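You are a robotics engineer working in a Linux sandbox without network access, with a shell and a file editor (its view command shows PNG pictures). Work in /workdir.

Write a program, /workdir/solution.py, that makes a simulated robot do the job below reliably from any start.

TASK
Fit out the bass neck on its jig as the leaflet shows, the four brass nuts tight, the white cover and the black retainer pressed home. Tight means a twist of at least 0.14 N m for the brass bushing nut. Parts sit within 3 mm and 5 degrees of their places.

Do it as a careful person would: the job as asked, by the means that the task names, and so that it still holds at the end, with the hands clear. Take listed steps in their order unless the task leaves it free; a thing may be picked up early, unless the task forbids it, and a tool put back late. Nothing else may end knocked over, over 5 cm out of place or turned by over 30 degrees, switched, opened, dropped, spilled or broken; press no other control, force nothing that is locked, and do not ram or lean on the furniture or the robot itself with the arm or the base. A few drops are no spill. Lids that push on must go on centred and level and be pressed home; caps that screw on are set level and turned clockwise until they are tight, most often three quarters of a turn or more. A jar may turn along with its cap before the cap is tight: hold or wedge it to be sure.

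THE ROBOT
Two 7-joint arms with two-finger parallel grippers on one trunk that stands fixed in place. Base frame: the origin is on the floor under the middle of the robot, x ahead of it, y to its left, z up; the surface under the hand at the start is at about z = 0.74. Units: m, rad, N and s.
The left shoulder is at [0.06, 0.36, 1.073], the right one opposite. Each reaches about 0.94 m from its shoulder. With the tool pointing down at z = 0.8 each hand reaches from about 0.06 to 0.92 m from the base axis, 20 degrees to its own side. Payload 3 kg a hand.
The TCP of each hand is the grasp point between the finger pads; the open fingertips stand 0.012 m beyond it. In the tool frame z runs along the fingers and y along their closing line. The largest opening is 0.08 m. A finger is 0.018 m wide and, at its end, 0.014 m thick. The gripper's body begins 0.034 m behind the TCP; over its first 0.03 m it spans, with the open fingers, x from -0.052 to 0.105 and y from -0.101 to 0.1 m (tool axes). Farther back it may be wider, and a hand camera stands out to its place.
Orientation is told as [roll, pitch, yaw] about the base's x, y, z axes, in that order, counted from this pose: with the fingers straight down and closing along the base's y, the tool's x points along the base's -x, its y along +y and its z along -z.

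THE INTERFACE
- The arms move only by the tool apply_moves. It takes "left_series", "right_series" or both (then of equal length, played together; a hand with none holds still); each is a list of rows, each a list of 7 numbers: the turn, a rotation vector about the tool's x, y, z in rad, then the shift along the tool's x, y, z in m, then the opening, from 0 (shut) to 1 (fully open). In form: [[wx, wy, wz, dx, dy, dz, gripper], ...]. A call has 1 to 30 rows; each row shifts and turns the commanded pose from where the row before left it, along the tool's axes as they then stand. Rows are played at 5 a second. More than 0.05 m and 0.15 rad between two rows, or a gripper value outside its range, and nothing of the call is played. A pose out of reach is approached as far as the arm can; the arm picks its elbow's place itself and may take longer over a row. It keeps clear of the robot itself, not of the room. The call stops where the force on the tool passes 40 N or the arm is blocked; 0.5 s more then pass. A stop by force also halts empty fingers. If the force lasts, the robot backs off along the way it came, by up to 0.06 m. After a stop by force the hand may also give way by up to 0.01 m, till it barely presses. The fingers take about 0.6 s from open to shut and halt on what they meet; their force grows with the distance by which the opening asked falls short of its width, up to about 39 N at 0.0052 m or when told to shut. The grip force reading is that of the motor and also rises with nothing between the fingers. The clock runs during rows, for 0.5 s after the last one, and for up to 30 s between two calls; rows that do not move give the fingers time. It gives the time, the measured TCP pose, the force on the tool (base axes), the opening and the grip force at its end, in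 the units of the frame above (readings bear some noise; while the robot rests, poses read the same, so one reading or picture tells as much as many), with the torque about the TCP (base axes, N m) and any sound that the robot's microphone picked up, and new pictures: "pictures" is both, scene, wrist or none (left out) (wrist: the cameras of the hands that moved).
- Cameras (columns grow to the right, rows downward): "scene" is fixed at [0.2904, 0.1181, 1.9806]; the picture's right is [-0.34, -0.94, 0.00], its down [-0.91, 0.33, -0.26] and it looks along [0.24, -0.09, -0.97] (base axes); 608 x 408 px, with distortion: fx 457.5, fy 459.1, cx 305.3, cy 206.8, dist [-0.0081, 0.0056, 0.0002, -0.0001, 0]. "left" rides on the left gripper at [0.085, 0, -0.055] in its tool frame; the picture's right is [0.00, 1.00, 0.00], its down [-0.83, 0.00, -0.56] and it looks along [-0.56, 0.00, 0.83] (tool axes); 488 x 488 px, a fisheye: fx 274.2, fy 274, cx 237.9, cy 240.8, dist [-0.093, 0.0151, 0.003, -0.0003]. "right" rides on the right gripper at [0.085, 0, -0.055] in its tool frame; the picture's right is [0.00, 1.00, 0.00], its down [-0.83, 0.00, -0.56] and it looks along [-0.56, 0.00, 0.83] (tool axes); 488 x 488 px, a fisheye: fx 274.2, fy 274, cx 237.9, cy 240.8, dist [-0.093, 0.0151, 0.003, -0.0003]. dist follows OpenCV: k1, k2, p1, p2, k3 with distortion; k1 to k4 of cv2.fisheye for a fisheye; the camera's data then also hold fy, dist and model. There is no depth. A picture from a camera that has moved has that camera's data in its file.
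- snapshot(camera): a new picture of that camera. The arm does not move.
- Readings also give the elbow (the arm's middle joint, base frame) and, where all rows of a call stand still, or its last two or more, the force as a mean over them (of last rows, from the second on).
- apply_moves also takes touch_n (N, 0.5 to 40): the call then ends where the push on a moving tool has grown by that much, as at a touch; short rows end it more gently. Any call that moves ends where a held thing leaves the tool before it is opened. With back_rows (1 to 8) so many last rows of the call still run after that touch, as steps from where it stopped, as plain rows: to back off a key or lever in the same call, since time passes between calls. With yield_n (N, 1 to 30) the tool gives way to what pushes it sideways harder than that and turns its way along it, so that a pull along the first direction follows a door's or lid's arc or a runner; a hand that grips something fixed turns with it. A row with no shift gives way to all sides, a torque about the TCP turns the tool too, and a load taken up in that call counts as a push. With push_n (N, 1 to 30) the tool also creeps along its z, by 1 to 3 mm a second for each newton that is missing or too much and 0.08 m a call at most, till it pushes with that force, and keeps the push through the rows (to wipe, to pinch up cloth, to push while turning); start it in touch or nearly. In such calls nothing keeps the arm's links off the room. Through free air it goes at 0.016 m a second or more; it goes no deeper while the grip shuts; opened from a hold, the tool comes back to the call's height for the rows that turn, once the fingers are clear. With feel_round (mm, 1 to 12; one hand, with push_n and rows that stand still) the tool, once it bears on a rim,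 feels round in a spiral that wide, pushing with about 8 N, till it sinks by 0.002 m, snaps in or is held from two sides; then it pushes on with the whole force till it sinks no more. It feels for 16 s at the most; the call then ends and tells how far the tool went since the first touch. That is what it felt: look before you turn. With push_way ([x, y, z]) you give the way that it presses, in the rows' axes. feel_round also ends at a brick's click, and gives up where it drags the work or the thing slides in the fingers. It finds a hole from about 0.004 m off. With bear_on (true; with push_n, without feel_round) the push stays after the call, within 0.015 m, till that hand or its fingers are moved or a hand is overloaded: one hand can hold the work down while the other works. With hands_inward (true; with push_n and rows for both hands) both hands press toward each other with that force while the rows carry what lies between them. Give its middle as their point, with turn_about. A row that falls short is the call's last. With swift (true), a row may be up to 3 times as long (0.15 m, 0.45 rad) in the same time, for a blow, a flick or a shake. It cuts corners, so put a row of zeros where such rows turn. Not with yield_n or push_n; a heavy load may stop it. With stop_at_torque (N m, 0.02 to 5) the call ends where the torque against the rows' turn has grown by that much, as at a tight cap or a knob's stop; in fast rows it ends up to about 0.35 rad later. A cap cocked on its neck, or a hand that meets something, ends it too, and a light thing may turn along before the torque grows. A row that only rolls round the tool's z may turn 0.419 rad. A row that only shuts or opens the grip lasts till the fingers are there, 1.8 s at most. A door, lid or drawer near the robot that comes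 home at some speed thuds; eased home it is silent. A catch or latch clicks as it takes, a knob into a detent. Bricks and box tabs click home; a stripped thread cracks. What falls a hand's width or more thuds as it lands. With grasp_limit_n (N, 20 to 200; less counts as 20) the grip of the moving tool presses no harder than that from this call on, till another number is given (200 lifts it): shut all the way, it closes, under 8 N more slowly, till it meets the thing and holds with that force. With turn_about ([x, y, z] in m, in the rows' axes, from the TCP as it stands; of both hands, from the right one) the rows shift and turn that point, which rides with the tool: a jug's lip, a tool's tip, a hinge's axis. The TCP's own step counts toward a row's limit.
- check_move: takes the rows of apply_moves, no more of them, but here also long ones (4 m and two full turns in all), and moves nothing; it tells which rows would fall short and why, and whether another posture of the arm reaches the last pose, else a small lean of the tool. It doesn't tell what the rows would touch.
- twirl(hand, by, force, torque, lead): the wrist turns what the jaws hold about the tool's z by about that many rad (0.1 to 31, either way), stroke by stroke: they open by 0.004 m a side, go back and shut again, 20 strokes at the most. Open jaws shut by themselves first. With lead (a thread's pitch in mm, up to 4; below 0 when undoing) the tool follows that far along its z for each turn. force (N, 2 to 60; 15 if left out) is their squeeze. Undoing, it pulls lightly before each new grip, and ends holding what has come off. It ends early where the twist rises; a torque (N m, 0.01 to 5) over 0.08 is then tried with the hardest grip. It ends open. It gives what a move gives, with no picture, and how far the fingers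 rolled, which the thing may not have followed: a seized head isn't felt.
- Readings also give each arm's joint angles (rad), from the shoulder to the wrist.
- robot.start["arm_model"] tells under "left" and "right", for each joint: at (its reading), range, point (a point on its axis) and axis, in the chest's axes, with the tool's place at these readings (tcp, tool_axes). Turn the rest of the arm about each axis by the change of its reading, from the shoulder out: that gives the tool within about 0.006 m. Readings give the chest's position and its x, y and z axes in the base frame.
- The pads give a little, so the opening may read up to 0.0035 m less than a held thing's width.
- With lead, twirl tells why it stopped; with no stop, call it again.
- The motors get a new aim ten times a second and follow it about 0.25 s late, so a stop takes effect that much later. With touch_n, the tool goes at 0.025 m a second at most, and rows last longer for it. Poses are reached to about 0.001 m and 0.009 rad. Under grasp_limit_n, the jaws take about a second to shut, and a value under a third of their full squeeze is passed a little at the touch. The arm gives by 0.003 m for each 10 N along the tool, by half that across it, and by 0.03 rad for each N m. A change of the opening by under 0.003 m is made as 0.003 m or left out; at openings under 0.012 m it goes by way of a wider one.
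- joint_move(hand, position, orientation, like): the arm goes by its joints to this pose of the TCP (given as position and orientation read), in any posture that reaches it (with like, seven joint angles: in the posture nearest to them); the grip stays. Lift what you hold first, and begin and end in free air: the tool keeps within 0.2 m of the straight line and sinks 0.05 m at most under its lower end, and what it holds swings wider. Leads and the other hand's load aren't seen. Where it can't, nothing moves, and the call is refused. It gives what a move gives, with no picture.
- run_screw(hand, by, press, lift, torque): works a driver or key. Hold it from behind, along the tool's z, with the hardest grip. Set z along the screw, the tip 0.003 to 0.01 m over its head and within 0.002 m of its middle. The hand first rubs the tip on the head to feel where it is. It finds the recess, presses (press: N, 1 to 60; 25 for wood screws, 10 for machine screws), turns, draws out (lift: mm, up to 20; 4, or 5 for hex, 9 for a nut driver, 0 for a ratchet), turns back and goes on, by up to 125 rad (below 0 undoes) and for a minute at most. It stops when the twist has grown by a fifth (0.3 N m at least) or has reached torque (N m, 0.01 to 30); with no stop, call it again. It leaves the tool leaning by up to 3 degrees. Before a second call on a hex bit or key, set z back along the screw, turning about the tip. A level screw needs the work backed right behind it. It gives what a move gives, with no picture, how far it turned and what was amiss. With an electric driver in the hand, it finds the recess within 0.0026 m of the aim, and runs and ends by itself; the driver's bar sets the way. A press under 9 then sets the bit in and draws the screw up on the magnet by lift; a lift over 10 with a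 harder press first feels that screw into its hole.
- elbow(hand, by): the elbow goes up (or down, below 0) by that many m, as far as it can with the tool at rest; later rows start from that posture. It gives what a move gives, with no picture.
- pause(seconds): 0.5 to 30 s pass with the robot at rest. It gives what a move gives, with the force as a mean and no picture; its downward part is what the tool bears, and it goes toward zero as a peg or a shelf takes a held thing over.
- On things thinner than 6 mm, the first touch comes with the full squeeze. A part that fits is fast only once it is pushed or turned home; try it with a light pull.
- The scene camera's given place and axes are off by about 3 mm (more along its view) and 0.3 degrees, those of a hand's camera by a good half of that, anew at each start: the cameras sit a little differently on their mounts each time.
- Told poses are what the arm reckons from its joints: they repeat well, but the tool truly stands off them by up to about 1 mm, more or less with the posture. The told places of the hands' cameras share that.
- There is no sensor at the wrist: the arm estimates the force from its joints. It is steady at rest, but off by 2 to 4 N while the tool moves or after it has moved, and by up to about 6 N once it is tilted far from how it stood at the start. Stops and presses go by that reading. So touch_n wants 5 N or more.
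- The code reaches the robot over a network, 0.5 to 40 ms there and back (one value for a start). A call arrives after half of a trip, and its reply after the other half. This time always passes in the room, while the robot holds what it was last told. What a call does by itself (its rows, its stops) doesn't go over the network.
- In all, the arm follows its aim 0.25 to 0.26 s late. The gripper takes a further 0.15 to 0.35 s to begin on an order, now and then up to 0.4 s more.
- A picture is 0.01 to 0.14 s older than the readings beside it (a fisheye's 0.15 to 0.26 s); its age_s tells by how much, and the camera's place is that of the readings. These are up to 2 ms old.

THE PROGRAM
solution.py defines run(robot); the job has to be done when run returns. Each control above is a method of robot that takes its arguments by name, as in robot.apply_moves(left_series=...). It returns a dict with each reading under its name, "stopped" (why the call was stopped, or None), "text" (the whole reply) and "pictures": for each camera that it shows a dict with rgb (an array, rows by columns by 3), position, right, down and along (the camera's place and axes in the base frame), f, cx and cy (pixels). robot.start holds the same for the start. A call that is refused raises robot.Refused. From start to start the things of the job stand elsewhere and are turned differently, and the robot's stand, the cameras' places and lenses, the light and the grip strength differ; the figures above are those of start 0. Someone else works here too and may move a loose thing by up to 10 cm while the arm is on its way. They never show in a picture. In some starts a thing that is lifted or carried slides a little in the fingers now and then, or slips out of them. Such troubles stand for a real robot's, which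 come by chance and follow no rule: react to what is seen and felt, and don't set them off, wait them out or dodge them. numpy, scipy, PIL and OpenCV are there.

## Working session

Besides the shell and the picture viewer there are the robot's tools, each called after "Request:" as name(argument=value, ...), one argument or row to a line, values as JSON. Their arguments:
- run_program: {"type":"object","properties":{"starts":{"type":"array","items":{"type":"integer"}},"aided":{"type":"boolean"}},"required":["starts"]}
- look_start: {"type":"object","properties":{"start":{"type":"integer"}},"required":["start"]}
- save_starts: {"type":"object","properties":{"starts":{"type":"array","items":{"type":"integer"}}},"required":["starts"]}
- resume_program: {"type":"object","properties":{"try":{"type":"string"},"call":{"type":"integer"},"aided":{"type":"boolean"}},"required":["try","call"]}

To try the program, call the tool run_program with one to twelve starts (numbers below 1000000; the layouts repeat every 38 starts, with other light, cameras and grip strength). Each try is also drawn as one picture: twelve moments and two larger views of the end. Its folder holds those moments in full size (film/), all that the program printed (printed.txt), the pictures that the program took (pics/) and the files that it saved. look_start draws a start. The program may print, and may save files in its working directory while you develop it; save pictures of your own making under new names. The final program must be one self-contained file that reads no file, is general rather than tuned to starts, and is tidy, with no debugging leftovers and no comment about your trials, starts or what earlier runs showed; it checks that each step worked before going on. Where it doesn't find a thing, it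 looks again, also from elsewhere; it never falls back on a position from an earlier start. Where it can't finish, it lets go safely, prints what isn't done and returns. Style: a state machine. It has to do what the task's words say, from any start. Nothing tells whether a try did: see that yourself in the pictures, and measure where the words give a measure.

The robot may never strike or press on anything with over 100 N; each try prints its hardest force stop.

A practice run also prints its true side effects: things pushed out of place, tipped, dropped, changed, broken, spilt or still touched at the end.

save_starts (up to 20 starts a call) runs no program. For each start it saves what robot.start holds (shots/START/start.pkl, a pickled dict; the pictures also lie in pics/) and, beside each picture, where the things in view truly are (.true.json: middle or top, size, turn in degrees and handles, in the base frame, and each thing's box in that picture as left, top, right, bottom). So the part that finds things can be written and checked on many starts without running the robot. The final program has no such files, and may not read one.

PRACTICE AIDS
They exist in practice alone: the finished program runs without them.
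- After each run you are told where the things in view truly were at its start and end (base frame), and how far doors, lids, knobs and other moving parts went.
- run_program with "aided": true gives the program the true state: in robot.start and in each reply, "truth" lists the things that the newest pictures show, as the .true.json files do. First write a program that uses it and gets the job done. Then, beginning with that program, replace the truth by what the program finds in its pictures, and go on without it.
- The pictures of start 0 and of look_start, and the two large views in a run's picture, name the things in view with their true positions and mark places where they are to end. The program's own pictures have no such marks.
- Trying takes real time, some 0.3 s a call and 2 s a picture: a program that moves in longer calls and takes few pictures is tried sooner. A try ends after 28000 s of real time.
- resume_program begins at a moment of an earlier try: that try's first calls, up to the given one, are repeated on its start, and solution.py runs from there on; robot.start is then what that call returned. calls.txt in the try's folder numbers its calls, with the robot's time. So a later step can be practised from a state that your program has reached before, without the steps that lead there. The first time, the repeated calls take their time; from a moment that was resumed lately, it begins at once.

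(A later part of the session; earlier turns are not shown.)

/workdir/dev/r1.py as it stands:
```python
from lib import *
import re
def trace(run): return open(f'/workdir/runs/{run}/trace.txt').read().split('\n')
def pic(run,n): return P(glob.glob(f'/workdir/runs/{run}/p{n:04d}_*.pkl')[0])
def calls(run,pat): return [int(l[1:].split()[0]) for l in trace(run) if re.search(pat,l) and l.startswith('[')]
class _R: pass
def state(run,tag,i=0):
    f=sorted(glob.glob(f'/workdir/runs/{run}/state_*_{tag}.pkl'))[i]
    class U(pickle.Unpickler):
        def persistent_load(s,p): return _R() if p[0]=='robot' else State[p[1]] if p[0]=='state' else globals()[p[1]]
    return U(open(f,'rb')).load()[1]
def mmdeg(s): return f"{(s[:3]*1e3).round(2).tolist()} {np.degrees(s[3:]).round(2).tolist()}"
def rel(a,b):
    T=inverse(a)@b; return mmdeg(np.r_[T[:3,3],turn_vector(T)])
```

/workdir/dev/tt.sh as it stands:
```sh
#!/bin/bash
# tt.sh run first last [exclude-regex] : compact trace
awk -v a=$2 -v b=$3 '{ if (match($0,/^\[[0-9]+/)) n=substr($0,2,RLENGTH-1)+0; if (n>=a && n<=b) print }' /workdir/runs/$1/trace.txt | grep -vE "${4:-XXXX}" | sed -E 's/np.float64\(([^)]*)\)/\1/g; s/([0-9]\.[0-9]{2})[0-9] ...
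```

Request:
run_program(
  starts=[24,19,12,9],
  aided=true,
)

```text
start 24: the program ran to its end; ended at 1453 s after 777 calls; force stops 0; side effects: none; picture: runs/021_start24/film.png
truly, at the start (base frame, m): machine head middle [0.47, -0.176, 0.767], turned 176.0 degrees; machine head middle [0.548, -0.178, 0.767], turned -82.0 degrees; machine head middle [0.61, -0.428, 0.767], turned -104.0 degrees; machine head middle [0.582, -0.293, 0.767], turned -13.0 degrees; bass neck middle [0.569, 0.295, 0.753], turned -87.0 degrees; headstock washer middle [0.675, -0.127, 0.757], turned -90.0 degrees; headstock washer middle [0.675, -0.179, 0.757], turned -90.0 degrees; headstock washer middle [0.675, -0.231, 0.757], turned -90.0 degrees; headstock washer middle [0.675, -0.283, 0.757], turned -90.0 degrees; bone string nut middle [0.8, -0.049, 0.746], turned -161.0 degrees; brass bushing nut middle [0.834, 0.002, 0.744], turned 95.0 degrees; brass bushing nut middle [0.792, -0.169, 0.752], turned -18.0 degrees; brass bushing nut middle [0.591, -0.372, 0.744], turned -141.0 degrees; brass bushing nut middle [0.526, -0.279, 0.744], turned -4.0 degrees; truss rod cover middle [0.704, -0.357, 0.745], turned 140.0 degrees; round string retainer middle [0.813, 0.111, 0.75], turned 13.0 degrees
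truly, at the end (base frame, m): machine head middle [0.762, 0.055, 0.797], turned -90.0 degrees; machine head middle [0.668, 0.055, 0.797], turned 90.0 degrees; machine head middle [0.762, -0.01, 0.797], turned -91.0 degrees; machine head middle [0.553, -0.132, 0.751], turned -120.0 degrees; bass neck middle [0.569, 0.295, 0.753], turned -87.0 degrees; headstock washer middle [0.675, -0.127, 0.757], turned -90.0 degrees; headstock washer middle [0.675, -0.179, 0.757], turned -90.0 degrees; headstock washer middle [0.675, -0.283, 0.757], turned -90.0 degrees; bone string nut middle [0.491, 0.168, 0.746], turned -90.0 degrees; brass bushing nut middle [0.492, 0.093, 0.744], turned 1.0 degrees; brass bushing nut middle [0.792, -0.169, 0.752], turned -18.0 degrees; brass bushing nut middle [0.591, -0.372, 0.744], turned -141.0 degrees; brass bushing nut middle [0.526, -0.279, 0.744], turned -4.0 degrees; truss rod cover middle [0.704, -0.357, 0.745], turned 140.0 degrees; round string retainer middle [0.813, 0.111, 0.75], turned 13.0 degrees
STUCK {'MACHINE_HEADS': 5} [777 t=1453] real 2142

start 19: the program ran to its end; ended at 1315 s after 773 calls; force stops 1, the hardest at 40 N; side effects: none; picture: runs/021_start19/film.png
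truly, at the start (base frame, m): machine head middle [0.675, -0.137, 0.767], turned -150.0 degrees; machine head middle [0.784, -0.483, 0.767], turned -72.0 degrees; machine head middle [0.553, -0.319, 0.767], turned 92.0 degrees; machine head middle [0.589, -0.394, 0.767], turned -118.0 degrees; bass neck middle [0.578, 0.232, 0.753], turned -89.0 degrees; headstock washer middle [0.725, -0.227, 0.757], turned -90.0 degrees; headstock washer middle [0.725, -0.279, 0.757], turned -90.0 degrees; headstock washer middle [0.725, -0.331, 0.757], turned -90.0 degrees; headstock washer middle [0.725, -0.383, 0.757], turned -90.0 degrees; bone string nut middle [0.64, -0.309, 0.746], turned 6.0 degrees; brass bushing nut middle [0.665, 0.061, 0.744], turned 134.0 degrees; brass bushing nut middle [0.929, -0.343, 0.744], turned -108.0 degrees; brass bushing nut middle [0.685, -0.478, 0.744], turned -143.0 degrees; brass bushing nut middle [0.593, -0.497, 0.744], turned 163.0 degrees; truss rod cover middle [0.84, -0.179, 0.745], turned -12.0 degrees; round string retainer middle [0.847, -0.087, 0.75], turned -9.0 degrees
truly, at the end (base frame, m): machine head middle [0.719, -0.045, 0.797], turned 90.0 degrees; machine head middle [0.811, -0.046, 0.797], turned -91.0 degrees; machine head middle [0.718, -0.11, 0.797], turned 89.0 degrees; machine head middle [0.812, -0.11, 0.797], turned -90.0 degrees; bass neck middle [0.765, 0.217, 0.797], turned -90.0 degrees; headstock washer middle [0.789, -0.11, 0.8], turned -55.0 degrees; headstock washer middle [0.742, -0.045, 0.8], turned -32.0 degrees; headstock washer middle [0.789, -0.045, 0.8], turned -33.0 degrees; headstock washer middle [0.741, -0.11, 0.8], turned -47.0 degrees; bone string nut middle [0.766, 0.037, 0.811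], turned -89.0 degrees; brass bushing nut middle [0.789, -0.11, 0.804], turned 176.0 degrees; brass bushing nut middle [0.741, -0.045, 0.804], turned 175.0 degrees; brass bushing nut middle [0.741, -0.11, 0.804], turned -123.0 degrees; brass bushing nut middle [0.789, -0.045, 0.804], turned 144.0 degrees; truss rod cover middle [0.765, -0.001, 0.798], turned -90.0 degrees; round string retainer middle [0.765, -0.077, 0.8], turned 36.0 degrees
DONE {} [773 t=1315] real 2488

start 12: the program ran to its end; ended at 1174 s after 715 calls; force stops 0; side effects: none; picture: runs/021_start12/film.png
truly, at the start (base frame, m): machine head middle [0.428, -0.094, 0.767], turned -90.0 degrees; machine head middle [0.444, -0.182, 0.767], turned -96.0 degrees; machine head middle [0.415, -0.398, 0.767], turned 75.0 degrees; machine head middle [0.581, -0.424, 0.767], turned 136.0 degrees; bass neck middle [0.463, 0.321, 0.753], turned -91.0 degrees; headstock washer middle [0.575, -0.127, 0.757], turned -90.0 degrees; headstock washer middle [0.575, -0.179, 0.757], turned -90.0 degrees; headstock washer middle [0.575, -0.231, 0.757], turned -90.0 degrees; headstock washer middle [0.575, -0.283, 0.757], turned -90.0 degrees; bone string nut middle [0.441, -0.137, 0.746], turned -76.0 degrees; brass bushing nut middle [0.501, -0.336, 0.744], turned 119.0 degrees; brass bushing nut middle [0.834, -0.207, 0.744], turned -31.0 degrees; brass bushing nut middle [0.474, -0.276, 0.744], turned 10.0 degrees; brass bushing nut middle [0.754, -0.223, 0.744], turned 158.0 degrees; truss rod cover middle [0.712, 0.131, 0.745], turned 27.0 degrees; round string retainer middle [0.559, -0.066, 0.746], turned 66.0 degrees
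truly, at the end (base frame, m): machine head middle [0.662, -0.01, 0.797], turned -91.0 degrees; machine head middle [0.569, -0.01, 0.797], turned 90.0 degrees; machine head middle [0.568, 0.056, 0.797], turned 89.0 degrees; machine head middle [0.662, 0.055, 0.797], turned -90.0 degrees; bass neck middle [0.614, 0.316, 0.797], turned -90.0 degrees; headstock washer middle [0.591, 0.056, 0.8], turned -37.0 degrees; headstock washer middle [0.64, 0.055, 0.8], turned -38.0 degrees; headstock washer middle [0.592, -0.01, 0.8], turned -52.0 degrees; headstock washer middle [0.64, -0.01, 0.8], turned -28.0 degrees; bone string nut middle [0.615, 0.137, 0.811], turned -89.0 degrees; brass bushing nut middle [0.591, -0.01, 0.804], turned 137.0 degrees; brass bushing nut middle [0.591, 0.055, 0.804], turned -44.0 degrees; brass bushing nut middle [0.639, 0.055, 0.804], turned 15.0 degrees; brass bushing nut middle [0.639, -0.01, 0.804], turned 134.0 degrees; truss rod cover middle [0.615, 0.099, 0.798], turned -90.0 degrees; round string retainer middle [0.616, 0.023, 0.8], turned 71.0 degrees
DONE {'RETAINER': 1} [715 t=1174] real 2233

start 9: the program ran to its end; ended at 1154 s after 713 calls; force stops 0; side effects: none; picture: runs/021_start9/film.png
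truly, at the start (base frame, m): machine head middle [0.611, -0.084, 0.767], turned -5.0 degrees; machine head middle [0.601, -0.228, 0.767], turned 176.0 degrees; machine head middle [0.542, -0.471, 0.767], turned -130.0 degrees; machine head middle [0.562, -0.354, 0.767], turned -87.0 degrees; bass neck middle [0.518, 0.256, 0.753], turned -91.0 degrees; headstock washer middle [0.675, -0.227, 0.757], turned -90.0 degrees; headstock washer middle [0.675, -0.279, 0.757], turned -90.0 degrees; headstock washer middle [0.675, -0.331, 0.757], turned -90.0 degrees; headstock washer middle [0.675, -0.383, 0.757], turned -90.0 degrees; bone string nut middle [0.715, -0.183, 0.751], turned 163.0 degrees; brass bushing nut middle [0.731, -0.403, 0.752], turned 41.0 degrees; brass bushing nut middle [0.758, -0.504, 0.744], turned -176.0 degrees; brass bushing nut middle [0.833, -0.008, 0.744], turned 59.0 degrees; brass bushing nut middle [0.51, -0.24, 0.744], turned -115.0 degrees; truss rod cover middle [0.666, -0.468, 0.745], turned -43.0 degrees; round string retainer middle [0.601, -0.159, 0.75], turned 121.0 degrees
truly, at the end (base frame, m): machine head middle [0.762, -0.045, 0.797], turned -91.0 degrees; machine head middle [0.669, -0.109, 0.797], turned 90.0 degrees; machine head middle [0.762, -0.11, 0.797], turned -91.0 degrees; machine head middle [0.668, -0.044, 0.797], turned 88.0 degrees; bass neck middle [0.714, 0.217, 0.797], turned -90.0 degrees; headstock washer middle [0.691, -0.044, 0.8], turned -31.0 degrees; headstock washer middle [0.739, -0.11, 0.8], turned -61.0 degrees; headstock washer middle [0.74, -0.045, 0.8], turned -39.0 degrees; headstock washer middle [0.691, -0.109, 0.8], turned -46.0 degrees; bone string nut middle [0.716, 0.038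, 0.811], turned 90.0 degrees; brass bushing nut middle [0.739, -0.045, 0.804], turned 15.0 degrees; brass bushing nut middle [0.691, -0.11, 0.804], turned -178.0 degrees; brass bushing nut middle [0.691, -0.045, 0.804], turned -106.0 degrees; brass bushing nut middle [0.739, -0.11, 0.804], turned -122.0 degrees; truss rod cover middle [0.715, 0.0, 0.798], turned -90.0 degrees; round string retainer middle [0.715, -0.077, 0.8], turned 134.0 degrees
DONE {'BONE_NUT': 1} [713 t=1154] real 2212
```

```bash
cd /workdir; dev/tt.sh 021_start24 0 420 'sure|grasp' 190 | head -90
```

```text
[37] found in 24s [('mach' [549 -178 767] 0.67 0) ('mach' [610 -428 767] 0.69 0) ('mach' [582 -293 767] 0.64 0) ('mach' [471 -176 767] 0.63 0) ('cove' [704 -357 745] 0.75 0) ('bone' [800 -49
[43] examine bone nut [800.02 -48.61 740.08] [-0 -0 108.75] -> ['[799.95 -48.74 740.17] [-0 -0 108.79]']
[44] STATE CLEAR real 206
[44] MOVE nut [834 2 744] spot right>right cost 3.6 lean 25,25 w19 p0.3
[53] inhand [-0.5 -0 -0.4] [-0 -0.8 0.6] s=0.71/0.71 n=87 0.0183
[62] examine nut [492.31 93.52 739.95] [0.35 0.13 -60.01] -> ['[492.19 92.81 740.22] [-0 -0 59.35]']
[62] MOVE bone nut [800 -49 746] spot right>right cost 1.6 lean 10,10 w40 p0.8
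[71] inhand [-0.1 -0 0.1] [0 0.1 -0.4] s=0.70/0.70 n=93 0.0391
[82] examine bone nut [491.76 167.84 740.65] [0.12 -0.25 -179.78] -> ['[491.75 168.28 740.13] [-0 -0 -0.05]']
[83] STATE MACHINE_HEADS real 319
[83] MOVE MH [549 -178 767] seat right>right cost 0.0 lean 0,0 w14 p0.0
MACHINE_HEADS: the MH has slipped out of the fingers
[91] STATE RECOVER real 332
[98] seen_in MH 3/3 False s=0.39 n=560 tones [0.31 0.42 0.07] off [0.3 -0.4 0] 
[98] found in 7s [('mach' [601 -136 767] 0.6 0)]
[102] examine MH [578.14 -140.22 739.95] [-0 -0 10.34] -> ['[578.16 -140.42 739.88] [-0 0 10.48]']
[102] search_near [ 0.657 -0.093 0.811] missing {}
[103] STATE MACHINE_HEADS real 370
[103] MOVE MH [610 -428 767] seat right>right cost 0.0 lean 0,0 w14 p0.0
[111] inhand [-0.3 0.3 0.1] [0 0.6 -1.5] s=0.54/0.54 n=115 0.0133
[116] insert True off [-0.04 0.08 0.18] [-0.04 0.03 -0.09]
[119] seen_in MH 1/1 True s=0.63 n=227 tones [0.35 0.05 0.03] off [0.1 -0.4 -0.1] TRUE [0.762 -0.01 0.797] -91.0 0
[119] MOVE MH [582 -293 767] seat right>right cost 0.1 lean 0,0 w14 p0.0
MACHINE_HEADS: the MH has slipped out of the fingers
[127] STATE RECOVER real 413
[134] seen_in MH 1/3 True s=0.48 n=251 tones [0.28 0.08 0.15] off [-1.2 0.4 0.2] TRUE [0.762 -0.01 0.797] -91.0 0
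[134] found in 0s []
[134] search_near [ 0.587 -0.271 0.823] missing {}
[135] STATE MACHINE_HEADS real 430
[135] MOVE MH [471 -176 767] seat right>right cost 0.6 lean 5,5 w14 p0.0
[143] inhand [-0.2 -0.1 0] [-0.1 0.6 0.4] s=0.57/0.57 n=118 0.013
[146] insert True off [-0.39 -0.48 0.62] [0.14 0.13 -0.06]
[149] seen_in MH 1/1 True s=0.60 n=219 tones [0.28 0.04 0.03] off [-0.3 -0.1 0] TRUE [0.762 0.055 0.797] -90.0 0
[149] MOVE MH [601 -136 767] seat right>right cost 0.1 lean 0,0 w14 p0.0
[157] inhand [-1.6 -0.3 -0.2] [-0.6 0.7 0.6] s=0.59/0.51 n=99 SLID 0.013
[166] insert True off [0.31 -0.1 0.18] [0.16 -0.07 -0.05]
[169] seen_in MH 1/1 True s=0.63 n=192 tones [0.21 0.06 0.03] off [-0.2 0.4 0.2] TRUE [0.668 0.055 0.797] 90.0 0
[175] seen_in MH 3/3 True s=0.63 n=719 tones [0.27 0.06 0.03] off [0.3 -0.3 0.2] TRUE [0.762 -0.01 0.797] -91.0 0
[175] seen_in MH 3/3 False s=0.43 n=703 tones [-0.34 0.46 0.09] off [4.8 -5.4 -3.7] 
[179] seen_in MH 2/2 False s=0.44 n=450 tones [-0.28 0.46 0.08] off [6.6 -0.1 -5.2] 
MACHINE_HEADS: the MH does not lie in its seat as it should
[180] STATE RECOVER real 540
[187] seen_in MH 3/3 False s=0.40 n=682 tones [-0.29 0.44 0.08] off [6.4 -0.2 -7.4] 
[187] found in 6s []
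[187] search_near [ 0.691 -0.01 0.77 ] missing {'MH': 1}
[188] STATE MACHINE_HEADS real 576
[194] seen_in MH 3/3 False s=0.43 n=710 tones [-0.3 0.43 0.09] off [0.8 -7.9 1] 
[194] found in 6s []
[194] search_near [ 0.668 -0.01 0.797] missing {'MH': 1}
[200] seen_in MH 3/3 True s=0.43 n=741 tones [0.29 0.31 0.09] off [0.2 0.1 2] TRUE [0.668 0.055 0.797] 90.0 0
[200] found in 0s []
[200] search_near [0.585 0.103 0.776] missing {}
[206] seen_in MH 3/3 True s=0.64 n=724 tones [0.24 0.05 0.03] off [0.2 -0.2 -0] TRUE [0.762 -0.01 0.797] -91.0 0
[206] seen_in MH 3/3 False s=0.43 n=719 tones [-0.42 0.46 0.09] off [4.9 5.2 -3.8] 
[210] seen_in MH 2/2 False s=0.41 n=457 tones [-0.25 0.46 0.08] off [5.9 0.5 -6.4] 
MACHINE_HEADS: the MH does not lie in its seat as it should
[211] STATE RECOVER real 651
[218] seen_in MH 3/3 False s=0.43 n=706 tones [-0.28 0.43 0.08] off [0.1 8.3 1.7] 
[218] found in 7s []
[218] search_near [ 0.691 -0.01 0.77 ] missing {'MH': 1}
[219] STATE MACHINE_HEADS real 679
[225] seen_in MH 3/3 False s=0.41 n=702 tones [-0.31 0.42 0.09] off [4.9 -5 -3.3] 
[225] found in 7s []
[225] search_near [ 0.668 -0.01 0.797] missing {'MH': 1}
[231] seen_in MH 3/3 False s=0.43 n=737 tones [0.21 0.31 0.1] off [-0.9 -7.1 2.2] 
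[231] found in 5s []
[231] search_near [0.585 0.103 0.776] missing {'MH': 1}
[237] seen_in MH 2/3 False s=0.41 n=459 tones [0.37 0.4 0.08] off [-0.4 7.3 0.6] 
[237] found in 4s []
[237] search_near [ 0.585 -0.127 0.776] missing {'MH': 1}
[244] seen_in MH 3/3 False s=0.39 n=511 tones [0.17 0.3 0.08] off [3.9 5.7 -5.6] 
[244] found in 5s []
[244] search_near [0.815 0.103 0.776] missing {'MH': 1}
[251] seen_in MH 3/3 False s=0.42 n=464 tones [0.39 0.44 0.07] off [-5.2 5.6 5.2] 
[251] found in 7s []
[251] search_near [ 0.815 -0.127 0.776] missing {'MH': 1}
[258] seen_in MH 0/3 False s=0.00 n=0 tones None off [0 -0 0] 
[258] found in 4s [('mach' [661 -8 802] 0.45 0)]
[262] examine MH [683.59 -10.64 775.5] [-0 -0 174.4] -> []
[262] found in 4s []
[262] search_near [0.585 0.323 0.776] missing {'MH': 1}
[268] seen_in MH 0/3 False s=0.00 n=0 tones None off [0 -0 0] 
[268] found in 1s [('mach' [655 -324 755] 0.53 106)]
[272] examine MH [620.34 -330.54 759.37] [99.48 49.01 46.53] -> ['[620.57 -330.54 759.81] [97.21 49.89 46.11]']
[272] search_near [ 0.585 -0.357 0.776] missing {}
[272] MOVE MH [655 -324 755] spot right>right cost 0.6 lean 6,3 w14 p0.3
[280] inhand [-0 -0.1 -0.7] [-0.9 -0.1 0.6] s=0.52/0.52 n=236 0.0128
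[289] examine MH [558.55 -165.69 757.58] [33.01 122.93 98.98] -> ['[558.78 -164.57 757.69] [33.11 125.23 97.11]']
[289] MOVE MH [552 -131 751] spot right>right cost 0.4 lean 1,3 w14 p0.3
[297] inhand [0.4 -0.1 -0.3] [-0 -0.8 0.5] s=0.53/0.53 n=236 0.0128
```

```bash
cd /workdir && dev/tt.sh 021_start24 297 800 'sure|grasp|inhand' 150 | head -12; echo; grep -n -B8 -A14 "^RETAINER:" runs/021_start12/trace.txt | sed -E 's/np.float64\(([^)]*)\)/\1/g' | cut -c1-200; echo;  grep -B8 -A14 "^BONE_NUT:" runs/021_start9/trace.txt | sed -E 's/np.float64\(([^)]*)\)/\1/g'| cut -c1-200; grep -n "STOP\|stop=stopped" runs/021_start19/log.txt | grep -v "touch\|torque" | cut -c1-400; ls runs/021_start24/state*
```

```text
[306] examine MH [559.73 -165.92 756.94] [33.17 123.08 99.18] -> ['[560.34 -165.43 757.69] [32.64 125.46 97.9]']
[306] MOVE MH [553 -132 751] spot right>right cost 0.4 lean 1,3 w14 p0.3
[325] examine MH [559.13 -166.51 757.28] [33.09 123.04 98.79] -> ['[559.19 -165.93 757.85] [33.32 125.11 97.28]']
[325] MOVE MH [552 -132 751] spot right>right cost 0.4 lean 1,3 w14 p0.3
[344] examine MH [559.07 -165.76 756.58] [33.03 123.14 99.12] -> ['[558.95 -165.69 757.66] [33.22 125.12 97.04]']
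[344] MOVE MH [552 -132 751] spot right>right cost 0.4 lean 1,3 w14 p0.3
[363] examine MH [558.61 -165.61 756.67] [33.19 122.85 99.09] -> ['[559.52 -165.55 757.7] [33.28 125.37 96.78]']
[363] MOVE MH [552 -132 751] spot right>right cost 0.4 lean 0,3 w14 p0.3
MACHINE_HEADS: the MH has slipped out of the fingers
[371] STATE RECOVER real 1138
[378] seen_in MH 3/3 False s=0.41 n=684 tones [0.23 0.28 0.1] off [-8.6 -0.1 6.2] 
[378] found in 3s [('mach' [550 -127 751] 0.45 102)]

161-[615 t=1009]  inhand [-0.1, 0.1, -0.0] [-0.1, 0.6, 0.7] s=0.82/0.82 n=41  0.0039
162-[618 t=1013]  insert True off [0.21, -0.16, -0.41] [0.2, 0.08, -0.07]
163-[621 t=1017]  seen_in bone nut 1/1 True s=0.86 n=96 tones [0.72, 0.23, 0.05] off [-0.3, -0.2, -0.0]  TRUE [0.615, 0.137, 0.811] -89.0 0
164-[622 t=1018] STATE RETAINER real 1999
165-[622 t=1018] MOVE retainer [559.0, -67.0, 746.0] seat right>right cost 2.0 lean 22,40 w19 p0.3
166-[624 t=1023]  sure retainer [0.01, -0.5, -0.01] [0.28, 0.01, 0.28] s=0.73 n=42
167-[627 t=1026]  grasp w 0.0176 want 0.0188 miss [0.01, 0.0, -0.62]
168-[630 t=1031]  inhand [-0.6, 0.1, -1.9] [0.0, -19.4, -0.0] s=0.74/0.64 n=29 SLID 0.0176
169:RETAINER: the retainer lies badly in the fingers
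170-[631 t=1032] STATE RECOVER real 2025
171-[642 t=1049]  examine retainer [420.48, 26.08, 743.97] [49.95, -49.62, 80.05] -> ['[419.57, 26.35, 741.59] [54.31, -44.47, 86.77]']
172-[649 t=1060]  seen_in retainer 1/3 False s=0.25 n=73 tones [0.35, 0.26, -0.4] off [1.3, 0.4, 2.2] 
173-[649 t=1060]  found in 2s [('reta', [421.0, 18.0, 746.0], 0.42, 66)]
174-[653 t=1070]  examine retainer [419.88, 26.49, 742.25] [54.2, -48.75, 81.63] -> ['[420.58, 26.28, 742.2] [51.34, -46.05, 82.14]']
175-[653 t=1070]  search_near [0.421 0.017 0.748] missing {}
176-[659 t=1080]  anchor [-0.09, -0.01, -0.22] [0.0, 0.01, 0.13] s=0.59 n=2478
177-[660 t=1082] STATE RETAINER real 2095
178-[660 t=1082] MOVE retainer [421.0, 18.0, 747.0] seat right>right cost 2.7 lean 27,35 w19 p0.0
179-[662 t=1088]  sure retainer [0.22, -0.32, -0.63] [2.88, 0.33, 0.54] s=0.59 n=42
180-[665 t=1091]  grasp w 0.0176 want 0.0188 miss [-1.02, 0.0, 0.08]
181-[668 t=1096]  inhand [-0.6, -0.0, -0.2] [0.0, 0.0, 0.0] s=0.62/0.62 n=27  0.0176
182-[672 t=1101]  insert True off [0.24, 0.36, 0.64] [-0.2, -0.33, -0.2]
183-[675 t=1104]  seen_in retainer 1/1 True s=0.75 n=52 tones [0.12, -0.02, -0.0] off [-0.3, -0.4, 2.1]  TRUE [0.615, 0.022, 0.802] 73.0 0

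[614 t=994]  seen_in brass nut 3/3 True s=0.78 n=339 tones [-0.03, 0.83, 0.13] off [-0.2, -0.1, -0.1]  TRUE [0.691, -0.11, 0.804] -178.0 0
[614 t=994]  seen_in brass nut 3/3 True s=0.77 n=325 tones [-0.07, 0.84, 0.15] off [0.3, 0.0, -0.1]  TRUE [0.739, -0.045, 0.804] 15.0 0
[614 t=994]  seen_in brass nut 3/3 True s=0.71 n=347 tones [-0.1, 0.82, 0.13] off [-0.0, 0.0, -0.3]  TRUE [0.691, -0.045, 0.804] -106.0 0
[615 t=996] STATE BONE_NUT real 1963
[615 t=996] MOVE bone nut [715.0, -182.0, 751.0] seat right>right cost 1.5 lean 7,10 w5 p1.0
[617 t=1001]  sure bone nut [0.19, -0.21, -0.02] [-0.42, 0.03, -0.11] s=0.92 n=138
[620 t=1004]  grasp w 0.004 want 0.005 miss [0.1, 0.0, -0.22]
[623 t=1010]  inhand [5.7, -0.1, 6.9] [-6.2, 30.0, -12.8] s=0.88/0.63 n=12 SLID 0.004
BONE_NUT: the bone nut lies badly in the fingers
[624 t=1011] STATE RECOVER real 1986
[636 t=1035]  examine bone nut [708.38, 37.95, 798.63] [3.96, 30.0, 14.13] -> []
[643 t=1048]  found in 0s []
[643 t=1048]  search_near [0.711 0.038 0.803] missing {}
[649 t=1058]  anchor [-0.06, 0.29, -0.01] [-0.1, -0.0, 0.02] s=0.63 n=2489
[650 t=1059] STATE BONE_NUT real 2068
[651 t=1060] STATE RETAINER real 2069
[651 t=1060] MOVE retainer [601.0, -159.0, 750.0] seat right>right cost 0.0 lean 0,0 w19 p0.0
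[653 t=1064]  sure retainer [0.25, 0.37, 0.0] [0.0, -0.0, 0.0] s=0.68 n=67
[656 t=1067]  grasp w 0.0177 want 0.0188 miss [-0.32, 0.0, 0.19]
[659 t=1072]  inhand [-0.2, 0.0, -0.1] [0.0, -0.5, -0.0] s=0.64/0.64 n=58  0.0177
[665 t=1078]  insert True off [0.55, 0.2, 0.24] [0.06, 0.09, 0.04]
[668 t=1082]  seen_in retainer 1/1 True s=0.73 n=55 tones [-0.35, 0.09, 0.0] off [-0.0, 0.3, 0.3]  TRUE [0.716, -0.077, 0.802] 135.0 0
[673 t=1090]  push 22 {} went [-0.1, 0.4, -0.9] z 822.1 F [-8.4, -3.8, 23.3] ['heard: snap']
runs/021_start24/state_0044_CLEAR.key
runs/021_start24/state_0044_CLEAR.pkl
runs/021_start24/state_0083_MACHINE_HEADS.key
runs/021_start24/state_0083_MACHINE_HEADS.pkl
runs/021_start24/state_0091_RECOVER.key
runs/021_start24/state_0091_RECOVER.pkl
runs/021_start24/state_0103_MACHINE_HEADS.key
runs/021_start24/state_0103_MACHINE_HEADS.pkl
runs/021_start24/state_0127_RECOVER.key
runs/021_start24/state_0127_RECOVER.pkl
runs/021_start24/state_0135_MACHINE_HEADS.key
runs/021_start24/state_0135_MACHINE_HEADS.pkl
runs/021_start24/state_0180_RECOVER.key
runs/021_start24/state_0180_RECOVER.pkl
runs/021_start24/state_0188_MACHINE_HEADS.key
runs/021_start24/state_0188_MACHINE_HEADS.pkl
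runs/021_start24/state_0211_RECOVER.key
runs/021_start24/state_0211_RECOVER.pkl
runs/021_start24/state_0219_MACHINE_HEADS.key
runs/021_start24/state_0219_MACHINE_HEADS.pkl
runs/021_start24/state_0371_RECOVER.key
runs/021_start24/state_0371_RECOVER.pkl
runs/021_start24/state_0383_MACHINE_HEADS.key
runs/021_start24/state_0383_MACHINE_HEADS.pkl
runs/021_start24/state_0775_STUCK.key
runs/021_start24/state_0775_STUCK.pkl
```

```bash
cd /workdir/dev; cat r7.py | head -40; sed -n '620,636p' ../runs/021_start9/log.txt | cut -c1-250; grep -c . ../runs/021_start19/log.txt; grep "40 N\|force on the tool" ../runs/021_start19/log.txt | cut -c1-500
```

```text
"""in-hand correction on saved pictures: prior from truth at the grasp, compared with truth at the picture"""
from r1 import *
import time
exec('def true_pose'+open('harness.py').read().split('def true_pose')[1].split('def find_state')[0])
NM={'machine':('machine head',HEADS),'washer':('headstock washer',WASHERS),'brass':('brass bushing nut',NUTS),'bone':('bone string nut',BONES),'retainer':('round string retainer',RETAINERS),'cover':('truss rod cover',COVERS)}
class H: width=.02
for run in sys.argv[1:]:
    kind=None
    for l in trace(run):
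        if ' MOVE ' in l: kind=l.split(' MOVE ')[1].split()[0]
        if ' inhand ' in l and int(l[1:].split()[0])<800:
            n=int(l[1:].split()[0]); p=pic(run,n); name,K=NM[kind]
            c=[t for t in p.truth if t['name']==name]
            t=min(c,key=lambda t:np.linalg.norm(np.array(t['centre'])-p.tool[:3,3]))
            if t['tilt']>1: continue
            T=inverse(p.tool)@true_pose(t); T[1,3]-=middle_of(K,T)[1] if K in (WASHERS,NUTS,RETAINERS) else T[1,3] if K is HEADS else 0
            ref=fit(K.shape,T,[p.from_tool()],np.r_[1.5*MM,.5*MM,.5*MM,np.radians([1,2,4*(K.period>10)])],(5,3,2,1.5,1.5))
            out=f'{n} {kind[:4]} s={ref.support:.2f} n={ref.count} d={((ref.place-T)[:3,3]*1e3).round(1).tolist()}'; t0=time.time()
            for sl in ((0,0),(3,0),(-3,0),(0,3),(0,7)):
                L=Load(H,Part(K,None),shifted(ref.place,-np.array([sl[0],0,sl[1]])*MM),.02); L.correct(p)
                e=(middle_of(K,L.held)-middle_of(K,ref.place))*1e3; out+=f' | {e[0]:.1f},{e[2]:.1f},{math.degrees(gap(L.held,ref.place)[1]):.0f}'
            print(out,f'{(time.time()-t0)/5:.1f}s',flush=True)
620 t=1004.4 apply_moves {'right_series': '1 rows sum [0.0, 0.0, 0.0, 0.0, 0.0, 0.0] g=0.000'} -> stop=None position=[0.7089, -0.1956, 0.767] orientation=[-0.091, 0.084, 1.27] force=[0.4, 0.5, 0.3] torque=[-0.1, 0.23, 0.09] width=0.004 grasp_force=32
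621 t=1005.3 apply_moves {'right_series': '2 rows sum [0.0, 0.0, 0.0, 0.0013, -0.0013, -0.0149] g=0.000'} -> stop=None position=[0.7095, -0.1964, 0.782] orientation=[-0.089, 0.084, 1.271] force=[-1.0, -0.1, -0.2] torque=[-0.15, 0.14, 0.07] width=0.00
622 t=1008.9 apply_moves {'right_series': '15 rows sum [-0.0348, -0.2023, 1.2705, -0.1248, 0.1675, -0.0907] g=0.000'} -> stop=None position=[0.6973, 0.0375, 0.8654] orientation=[0.004, -0.171, 0.007] force=[0.1, -0.6, 1.1] torque=[0.12, 0.02, -0.01] 
623 t=1009.6 apply_moves {'right_series': '1 rows sum [0.0, 0.0, 0.0, 0.0, 0.0, 0.0] g=0.000'} -> stop=None position=[0.6968, 0.0379, 0.8656] orientation=[0.004, -0.171, 0.009] force=[-0.5, -0.2, 0.8] torque=[0.02, 0.04, -0.08] width=0.004 grasp_forc
624 t=1011.0 pause {'seconds': 0.5} -> stop=None position=[0.6968, 0.0379, 0.8656] orientation=[0.004, -0.171, 0.009] force=[-0.5, -0.3, 0.9] torque=[0.04, 0.05, -0.07] width=0.004 grasp_force=31.4 joint angles=[0.356, 0.82, 0.278, 1.443, -0.407, 0.7
625 t=1012.1 apply_moves {'right_series': '3 rows sum [0.0, 0.0, 0.0, -0.0043, 0.0001, -0.0246] g=0.000'} -> stop=None position=[0.6968, 0.0379, 0.8907] orientation=[0.004, -0.171, 0.009] force=[-0.1, -0.7, -0.1] torque=[0.07, 0.15, 0.1] width=0.004 
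626 t=1016.2 apply_moves {'right_series': '30 rows sum [0.0, 0.0, 0.0, 0.0247, -0.0004, 0.143] g=0.000', 'touch_n': 6} -> stop=stopped in row 16 (right hand): the force on the tool changed by as much as was asked; the commanded pose now lies on the r
627 t=1017.2 apply_moves {'right_series': '17 rows sum [0.0014, 0.0011, 0.0019, 0.0148, -0.0002, 0.0813] g=0.000', 'touch_n': 6} -> stop=stopped in row 2 (right hand): the force on the tool changed by as much as was asked; the commanded pose now lies
628 t=1018.6 apply_moves {'right_series': '1 rows sum [0.0, 0.0, 0.0, 0.0, 0.0, 0.0] g=0.137'} -> stop=None position=[0.6977, 0.0377, 0.8232] orientation=[-0.004, -0.171, 0.009] force=[-0.9, -0.2, 0.4] torque=[-0.02, 0.08, 0.05] width=0.0109 grasp_fo
629 t=1019.9 apply_moves {'right_series': '4 rows sum [0.0, 0.0, 0.0, -0.0052, 0.0001, -0.0445] g=0.137'} -> stop=None position=[0.6949, 0.0373, 0.868] orientation=[-0.004, -0.171, 0.007] force=[-0.8, -0.3, -1.0] torque=[0.03, 0.08, 0.09] width=0.010
630 t=1020.6 apply_moves {'right_series': '1 rows sum [0.0, 0.0, 0.0, 0.0, 0.0, 0.0] g=0.137'} -> stop=None position=[0.6948, 0.0377, 0.868] orientation=[-0.004, -0.171, 0.009] force=[-0.8, -0.3, -0.9] torque=[0.03, 0.07, 0.09] width=0.0109 grasp_for
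631 t=1025.7 apply_moves {'right_series': '22 rows sum [0.2297, 0.5244, -2.5736, -0.0069, 0.0066, -0.0026] g=1.000'} -> stop=None position=[0.6893, 0.0504, 0.8695] orientation=[0.007, 0.353, 2.625] force=[0.7, -0.4, 0.3] torque=[-0.08, 0.37, -0.02] w
632 t=1026.4 apply_moves {'right_series': '1 rows sum [0.0, 0.0, 0.0, 0.0, 0.0, 0.0] g=1.000'} -> stop=None position=[0.6892, 0.0502, 0.8695] orientation=[0.007, 0.351, 2.621] force=[0.1, -1.6, 0.5] torque=[-0.1, 0.28, 0.0] width=0.08 grasp_force=0.1
633 t=1030.8 apply_moves {'right_series': '19 rows sum [-0.1539, -0.5532, 2.0654, 0.0161, -0.0075, -0.0006] g=1.000'} -> stop=None position=[0.6999, 0.031, 0.8722] orientation=[0.002, -0.195, 0.522] force=[-1.5, -1.9, 1.1] torque=[0.05, -0.01, 0.15] 
634 t=1031.5 apply_moves {'right_series': '1 rows sum [0.0, 0.0, 0.0, 0.0, 0.0, 0.0] g=1.000'} -> stop=None position=[0.6998, 0.0311, 0.8722] orientation=[0.002, -0.195, 0.522] force=[-1.0, -1.7, 1.1] torque=[0.04, 0.05, 0.11] width=0.08 grasp_force=
635 t=1034.6 apply_moves {'right_series': '13 rows sum [0.0774, 0.2964, 1.5619, -0.0129, 0.0026, -0.0003] g=1.000'} -> stop=None position=[0.7141, 0.0313, 0.8741] orientation=[0.005, 0.1, -1.051] force=[-0.2, -0.1, -0.4] torque=[-0.07, 0.08, -0.01] w
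636 t=1035.4 apply_moves {'right_series': '1 rows sum [0.0, 0.0, 0.0, 0.0, 0.0, 0.0] g=1.000'} -> stop=None position=[0.714, 0.0312, 0.8741] orientation=[0.006, 0.099, -1.047] force=[-0.3, -0.2, -0.4] torque=[-0.06, 0.09, -0.02] width=0.08 grasp_forc
773
95 t=222.7 apply_moves {'right_series': '2 rows sum [0.0006, -0.0008, -0.0011, 0.0003, 0.0002, 0.0086] g=0.000', 'touch_n': 6} -> stop=stopped in row 2 (right hand): the force on the tool changed by as much as was asked; the commanded pose now lies on the row's line, as far along as the tool got position=[0.5623, -0.23, 0.7698] orientation=[0.0, -0.015, 1.033] force=[0.6, -0.7, -1.6] torque=[0.21, 0.07, 0.1] width=0.013 grasp_force=30.1 joint angles=[-0.087, 0.525, 0.286, 2.292, -0.386, 0.356, -
112 t=253.3 apply_moves {'right_series': '2 rows sum [-0.0017, -0.0, 0.0001, 0.0019, 0.0002, 0.0083] g=0.000', 'touch_n': 6} -> stop=stopped in row 2 (right hand): the force on the tool changed by as much as was asked; the commanded pose now lies on the row's line, as far along as the tool got position=[0.5405, -0.55, 0.765] orientation=[0.0, -0.243, 0.262] force=[1.7, -0.9, -0.5] torque=[0.02, 0.12, 0.03] width=0.0176 grasp_force=30.2 joint angles=[-0.757, 0.543, 0.323, 2.409, -0.01, 0.037, -0.
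151 t=315.6 apply_moves {'right_series': '3 rows sum [0.0, 0.0, 0.0, 0.0001, 0.0, 0.0124] g=0.000', 'touch_n': 7} -> stop=stopped in row 3 (right hand): the force on the tool changed by as much as was asked; the commanded pose now lies on the row's line, as far along as the tool got position=[0.7887, -0.1113, 0.8029] orientation=[0.0, -0.01, 1.04] force=[0.2, 0.0, -0.3] torque=[0.02, 0.17, -0.01] width=0.0133 grasp_force=29.8 joint angles=[0.089, 1.103, 0.389, 1.093, -0.403, 1.007, -0.546] :: st
152 t=316.7 apply_moves {'right_series': '1 rows sum [0.0007, -0.0019, -0.0032, -0.0006, 0.0001, 0.0049] g=0.000', 'touch_n': 7} -> stop=stopped in row 1 (right hand): the force on the tool changed by as much as was asked; the commanded pose now lies on the row's line, as far along as the tool got position=[0.7885, -0.1112, 0.7994] orientation=[0.0, -0.01, 1.04] force=[0.3, -0.8, -0.9] torque=[0.12, 0.05, 0.22] width=0.0133 grasp_force=29.9 joint angles=[0.091, 1.11, 0.387, 1.091, -0.405, 1.002,
167 t=336.8 apply_moves {'right_series': '3 rows sum [0.0, 0.0, 0.0, 0.0001, 0.0, 0.0123] g=0.000', 'touch_n': 7} -> stop=stopped in row 3 (right hand): the force on the tool changed by as much as was asked; the commanded pose now lies on the row's line, as far along as the tool got position=[0.7403, -0.1107, 0.7987] orientation=[0.001, -0.007, 1.033] force=[0.3, 0.0, 0.9] torque=[0.06, -0.13, 0.1] width=0.0133 grasp_force=30.1 joint angles=[0.058, 0.942, 0.38, 1.41, -0.4, 0.86, -0.478] :: stopp
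182 t=359.4 apply_moves {'right_series': '3 rows sum [0.0, 0.0, 0.0, 0.0012, 0.0, 0.0126] g=0.000', 'touch_n': 7} -> stop=stopped in row 3 (right hand): the force on the tool changed by as much as was asked; the commanded pose now lies on the row's line, as far along as the tool got position=[0.7885, -0.0455, 0.8039] orientation=[-0.002, -0.094, 0.534] force=[0.4, -1.1, -1.1] torque=[0.24, 0.14, 0.03] width=0.0133 grasp_force=29.4 joint angles=[0.255, 1.124, 0.255, 1.035, -0.272, 0.92, -0.019] :
183 t=360.4 apply_moves {'right_series': '2 rows sum [-0.0001, -0.0004, 0.0008, 0.0002, -0.0007, 0.0061] g=0.000', 'touch_n': 7} -> stop=stopped in row 2 (right hand): the force on the tool changed by as much as was asked; the commanded pose now lies on the row's line, as far along as the tool got position=[0.7886, -0.0458, 0.8038] orientation=[-0.002, -0.094, 0.534] force=[-0.5, -0.7, -0.3] torque=[0.16, 0.01, -0.04] width=0.0133 grasp_force=29.9 joint angles=[0.255, 1.124, 0.255, 1.035, -0.272
500 t=859.7 apply_moves {'right_series': '2 rows sum [0.0, 0.0, 0.0, 0.0005, -0.0, 0.0061] g=0.000', 'touch_n': 7} -> stop=stopped in row 2 (right hand): the force on the tool changed by as much as was asked; the commanded pose now lies on the row's line, as far along as the tool got position=[0.788, -0.0462, 0.8208] orientation=[0.002, -0.079, 0.52] force=[-0.2, -1.3, -2.2] torque=[0.32, -0.03, -0.08] width=0.0184 grasp_force=30.0 joint angles=[0.326, 1.087, 0.134, 1.03, -0.131, 0.955, -0.065] 
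607 t=1025.4 apply_moves {'right_series': '2 rows sum [0.0, 0.0, 0.0, -0.0036, 0.0, 0.0049] g=0.000', 'touch_n': 7} -> stop=stopped in row 2 (right hand): the force on the tool changed by as much as was asked; the commanded pose now lies on the row's line, as far along as the tool got position=[0.7402, -0.0439, 0.8209] orientation=[-0.003, 0.626, 2.075] force=[3.8, 1.0, -1.2] torque=[-0.16, 0.49, -0.26] width=0.0184 grasp_force=29.7 joint angles=[0.571, 1.007, -0.014, 1.199, -0.707, 1.093, -1.12
723 t=1220.4 apply_moves {'right_series': '4 rows sum [-0.0018, 0.0017, -0.0005, 0.0001, 0.0002, 0.0169] g=0.000', 'touch_n': 7} -> stop=stopped in row 4 (right hand): the force on the tool changed by as much as was asked; the commanded pose now lies on the row's line, as far along as the tool got position=[0.7652, -0.0786, 0.8235] orientation=[0.002, 0.002, -0.002] force=[1.8, -0.1, -1.1] torque=[0.13, 0.16, 0.08] width=0.0 grasp_force=23.4 joint angles=[0.33, 0.983, 0.073, 1.192, -0.072, 0.97,
750 t=1273.3 apply_moves {'left_series': '2 rows sum [0.0, 0.0, 0.0, -0.0001, 0.0001, 0.0098] g=0.000', 'touch_n': 7} -> stop=stopped in row 2 (left hand): the force on the tool changed by as much as was asked; the commanded pose now lies on the row's line, as far along as the tool got position=[0.7653, 0.009, 0.8135] orientation=[-0.007, 0.007, -1.581] force=[1.5, 0.7, 0.7] torque=[0.01, 0.07, -0.16] width=0.0205 grasp_force=30.4 joint angles=[0.478, 1.159, -0.03, 0.888, 0.028, 1.103, -1.127] :
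753 t=1277.5 apply_moves {'left_series': '3 rows sum [0.0, 0.0, 0.0, 0.0, 0.0, 0.0] g=0.000', 'push_n': 12, 'push_way': [-0.009208891368100283, 0.005867266688687936, 0.9999403839736519], 'feel_round': 2} -> stop=stopped in row 3 (left hand): the force on the tool passed its limit at 40 N (the readings are from after the stop); the commanded pose is now the measured one position=[0.7641, 0.0068, 0.8107] orientation=[-0.002, 0.012, -1.58] force=[2.3, 0.9, 0.2] torque=[-0.08, 0.1, -0.17] width=0.02
754 t=1279.3 apply_moves {'left_series': '1 rows sum [0.0, 0.0, 0.0, 0.0, 0.0, 0.0] g=0.345'} -> stop=None position=[0.7643, 0.0068, 0.8107] orientation=[-0.002, 0.012, -1.58] force=[1.8, 0.8, 0.9] torque=[0.01, 0.09, -0.17] width=0.0277 grasp_force=0.3 joint angles=[0.483, 1.161, -0.031, 0.892, 0.021, 1.094, -1.121] :: stops so far: 1, the hardest at 40 N
755 t=1280.6 apply_moves {'left_series': '4 rows sum [0.0, 0.0, 0.0, 0.0003, -0.0001, -0.045] g=0.345'} -> stop=None position=[0.7643, 0.0061, 0.8553] orientation=[-0.002, 0.012, -1.58] force=[1.0, 1.4, -0.2] torque=[0.04, 0.02, 0.0] width=0.0274 grasp_force=0.1 joint angles=[0.482, 1.084, -0.028, 0.916, 0.016, 1.148, -1.117] :: stops so far: 1, the hardest at 40 N
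756 t=1281.3 apply_moves {'left_series': '1 rows sum [0.0, 0.0, 0.0, 0.0, 0.0, 0.0] g=0.345'} -> stop=None position=[0.7642, 0.006, 0.8551] orientation=[-0.002, 0.012, -1.58] force=[0.8, 1.4, -0.2] torque=[0.04, 0.0, 0.01] width=0.0274 grasp_force=0.1 joint angles=[0.483, 1.086, -0.028, 0.915, 0.016, 1.148, -1.117] :: stops so far: 1, the hardest at 40 N
757 t=1284.7 apply_moves {'left_series': '13 rows sum [0.0095, -0.0133, -1.5787, -0.0061, -0.0042, 0.0262] g=0.000'} -> stop=None position=[0.7656, -0.0011, 0.829] orientation=[-0.002, 0.002, -0.003] force=[1.6, -0.5, 1.0] torque=[-0.01, 0.07, -0.09] width=0.0 grasp_force=23.4 joint angles=[0.579, 1.168, -0.22, 0.852, 0.225, 1.141, 0.394] :: stops so far: 1, the hardest at 40 N
758 t=1286.2 apply_moves {'left_series': '4 rows sum [-0.0004, -0.0004, -0.0007, 0.0002, -0.0002, 0.0169] g=0.000', 'touch_n': 7} -> stop=stopped in row 4 (left hand): the force on the tool changed by as much as was asked; the commanded pose now lies on the row's line, as far along as the tool got position=[0.7655, -0.0021, 0.816] orientation=[-0.002, 0.002, -0.003] force=[1.4, -1.1, 0.7] torque=[0.14, 0.08, -0.09] width=0.0 grasp_force=23.3 joint angles=[0.578, 1.196, -0.216, 0.834, 0.225, 1.13
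759 t=1286.9 apply_moves {'left_series': '1 rows sum [-0.0011, -0.0011, -0.0018, 0.0005, 0.0004, 0.0037] g=0.000', 'touch_n': 7} -> stop=None position=[0.7656, -0.0019, 0.8159] orientation=[-0.003, 0.0, -0.003] force=[0.7, -0.9, 6.0] torque=[0.2, 0.07, -0.04] width=0.0 grasp_force=23.7 joint angles=[0.578, 1.192, -0.215, 0.841, 0.225, 1.126, 0.396] :: stops so far: 1, the hardest at 40 N
760 t=1287.6 apply_moves {'left_series': '1 rows sum [-0.0008, 0.0004, -0.0007, 0.0003, 0.0001, 0.0014] g=0.000', 'touch_n': 7} -> stop=None position=[0.7655, -0.0019, 0.8158] orientation=[-0.004, -0.002, -0.003] force=[2.4, -0.7, 7.2] torque=[0.2, 0.06, -0.05] width=0.0 grasp_force=23.7 joint angles=[0.579, 1.189, -0.216, 0.846, 0.225, 1.121, 0.396] :: stops so far: 1, the hardest at 40 N
761 t=1289.7 apply_moves {'left_series': '8 rows sum [0.0, 0.0, 0.0, 0.0, 0.0, 0.0] g=0.000', 'push_n': 22, 'push_way': [0.0028389567357899126, 0.0047851566497672, 0.9999845211804477]} -> stop=None position=[0.7654, -0.0019, 0.8145] orientation=[-0.004, -0.003, -0.003] force=[-4.9, 3.1, 22.2] torque=[0.3, 0.3, -0.05] width=0.0 grasp_force=23.6 joint angles=[0.578, 1.194, -0.215, 0.843, 0.223, 1.121, 0.396] :: heard: snap | stops so far: 1, the hardest at 40 N
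762 t=1290.8 apply_moves {'left_series': '3 rows sum [0.0, 0.0, 0.0, -0.0002, -0.0002, -0.042] g=0.000'} -> stop=None position=[0.7646, -0.0013, 0.8429] orientation=[-0.002, 0.003, -0.004] force=[1.6, -2.4, 0.8] torque=[0.27, 0.04, -0.18] width=0.0 grasp_force=23.3 joint angles=[0.581, 1.138, -0.215, 0.869, 0.216, 1.154, 0.396] :: stops so far: 1, the hardest at 40 N
763 t=1291.5 apply_moves {'left_series': '1 rows sum [0.0, 0.0, 0.0, 0.0, 0.0, 0.0] g=0.000'} -> stop=None position=[0.7648, -0.0013, 0.8431] orientation=[-0.002, 0.002, -0.004] force=[1.6, -2.5, 0.9] torque=[0.28, 0.04, -0.17] width=0.0 grasp_force=23.0 joint angles=[0.579, 1.138, -0.215, 0.867, 0.216, 1.155, 0.396] :: stops so far: 1, the hardest at 40 N
764 t=1292.6 pause {'seconds': 0.5} -> stop=None position=[0.3807, -0.5507, 1.0501] orientation=[-0.002, -0.002, 0.0] force=[0.7, 1.8, -0.4] torque=[-0.02, 0.16, -0.04] width=0.049 grasp_force=0.1 joint angles=[-0.386, -0.525, -0.143, 2.642, -0.086, 1.019, -0.466] :: stops so far: 1, the hardest at 40 N
765 t=1299.1 apply_moves {'left_series': '29 rows sum [-0.4596, 0.3493, 2.5608, 0.0628, 0.0581, -0.0253] g=1.000'} -> stop=None position=[0.7463, -0.0448, 0.8735] orientation=[-0.004, 0.351, -2.616] force=[0.0, -0.9, 0.2] torque=[0.22, 0.09, -0.07] width=0.0799 grasp_force=0.0 joint angles=[0.552, 0.969, 0.058, 1.131, -0.454, 0.934, -1.782] :: stops so far: 1, the hardest at 40 N
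766 t=1299.8 apply_moves {'left_series': '1 rows sum [0.0, 0.0, 0.0, 0.0, 0.0, 0.0] g=1.000'} -> stop=None position=[0.7465, -0.0443, 0.8728] orientation=[-0.002, 0.354, -2.616] force=[0.4, -1.2, 0.4] torque=[0.26, 0.04, -0.06] width=0.0799 grasp_force=0.0 joint angles=[0.552, 0.965, 0.056, 1.138, -0.457, 0.927, -1.778] :: stops so far: 1, the hardest at 40 N
767 t=1304.1 apply_moves {'left_series': '19 rows sum [0.1549, -0.5505, -2.0615, 0.0175, -0.0001, 0.0014] g=1.000'} -> stop=None position=[0.7472, -0.0228, 0.8727] orientation=[0.002, -0.204, -0.52] force=[1.5, -1.4, 0.3] torque=[0.26, 0.13, -0.03] width=0.0799 grasp_force=0.1 joint angles=[0.557, 0.883, -0.068, 1.299, 0.073, 0.757, -0.049] :: stops so far: 1, the hardest at 40 N
768 t=1304.8 apply_moves {'left_series': '1 rows sum [0.0, 0.0, 0.0, 0.0, 0.0, 0.0] g=1.000'} -> stop=None position=[0.747, -0.0226, 0.8731] orientation=[0.003, -0.204, -0.524] force=[1.0, -1.0, 0.4] torque=[0.34, 0.16, -0.07] width=0.0799 grasp_force=0.1 joint angles=[0.557, 0.883, -0.066, 1.299, 0.073, 0.757, -0.052] :: stops so far: 1, the hardest at 40 N
769 t=1307.0 apply_moves {'left_series': '8 rows sum [0.2098, 0.0016, 1.0273, -0.0015, 0.0192, -0.0] g=1.000'} -> stop=None position=[0.7642, -0.0129, 0.8734] orientation=[0.0, -0.195, -1.575] force=[0.7, 1.5, 1.3] torque=[-0.06, 0.06, 0.02] width=0.0799 grasp_force=0.1 joint angles=[0.323, 1.025, 0.225, 1.03, -0.017, 1.016, -1.133] :: stops so far: 1, the hardest at 40 N
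770 t=1307.7 apply_moves {'left_series': '1 rows sum [0.0, 0.0, 0.0, 0.0, 0.0, 0.0] g=1.000'} -> stop=None position=[0.7644, -0.0126, 0.8733] orientation=[0.0, -0.195, -1.569] force=[0.5, 1.1, 1.1] torque=[0.0, -0.04, -0.04] width=0.0799 grasp_force=0.0 joint angles=[0.323, 1.025, 0.223, 1.031, -0.016, 1.014, -1.129] :: stops so far: 1, the hardest at 40 N
771 t=1310.6 pause {'seconds': 0.5} -> stop=None position=[0.3807, -0.5508, 1.0501] orientation=[-0.002, -0.002, 0.0] force=[0.8, 0.1, -1.6] torque=[0.2, 0.12, 0.0] width=0.049 grasp_force=0.1 joint angles=[-0.386, -0.525, -0.145, 2.642, -0.086, 1.019, -0.466] :: stops so far: 1, the hardest at 40 N
772 t=1311.7 apply_moves {'left_series': '3 rows sum [0.0, 0.0, 0.0, -0.0079, 0.0, -0.0392] g=1.000'} -> stop=None position=[0.7647, -0.0127, 0.9138] orientation=[0.0, -0.195, -1.569] force=[0.8, -1.5, 1.1] torque=[0.23, 0.01, -0.02] width=0.0799 grasp_force=0.1 joint angles=[0.319, 0.972, 0.229, 1.019, -0.014, 1.077, -1.121] :: stops so far: 1, the hardest at 40 N
773 t=1315.3 apply_moves {'left_series': '15 rows sum [-0.1549, 0.1986, -1.561, 0.5893, 0.0811, -0.2016] g=1.000'} -> stop=None position=[0.3787, 0.5476, 1.0513] orientation=[0.0, -0.005, 0.002] force=[1.2, -1.0, 1.3] torque=[0.0, 0.2, -0.11] width=0.0799 grasp_force=0.2 joint angles=[-0.274, -0.552, -0.248, 2.649, -0.147, 1.03, -0.41] :: stops so far: 1, the hardest at 40 N
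```

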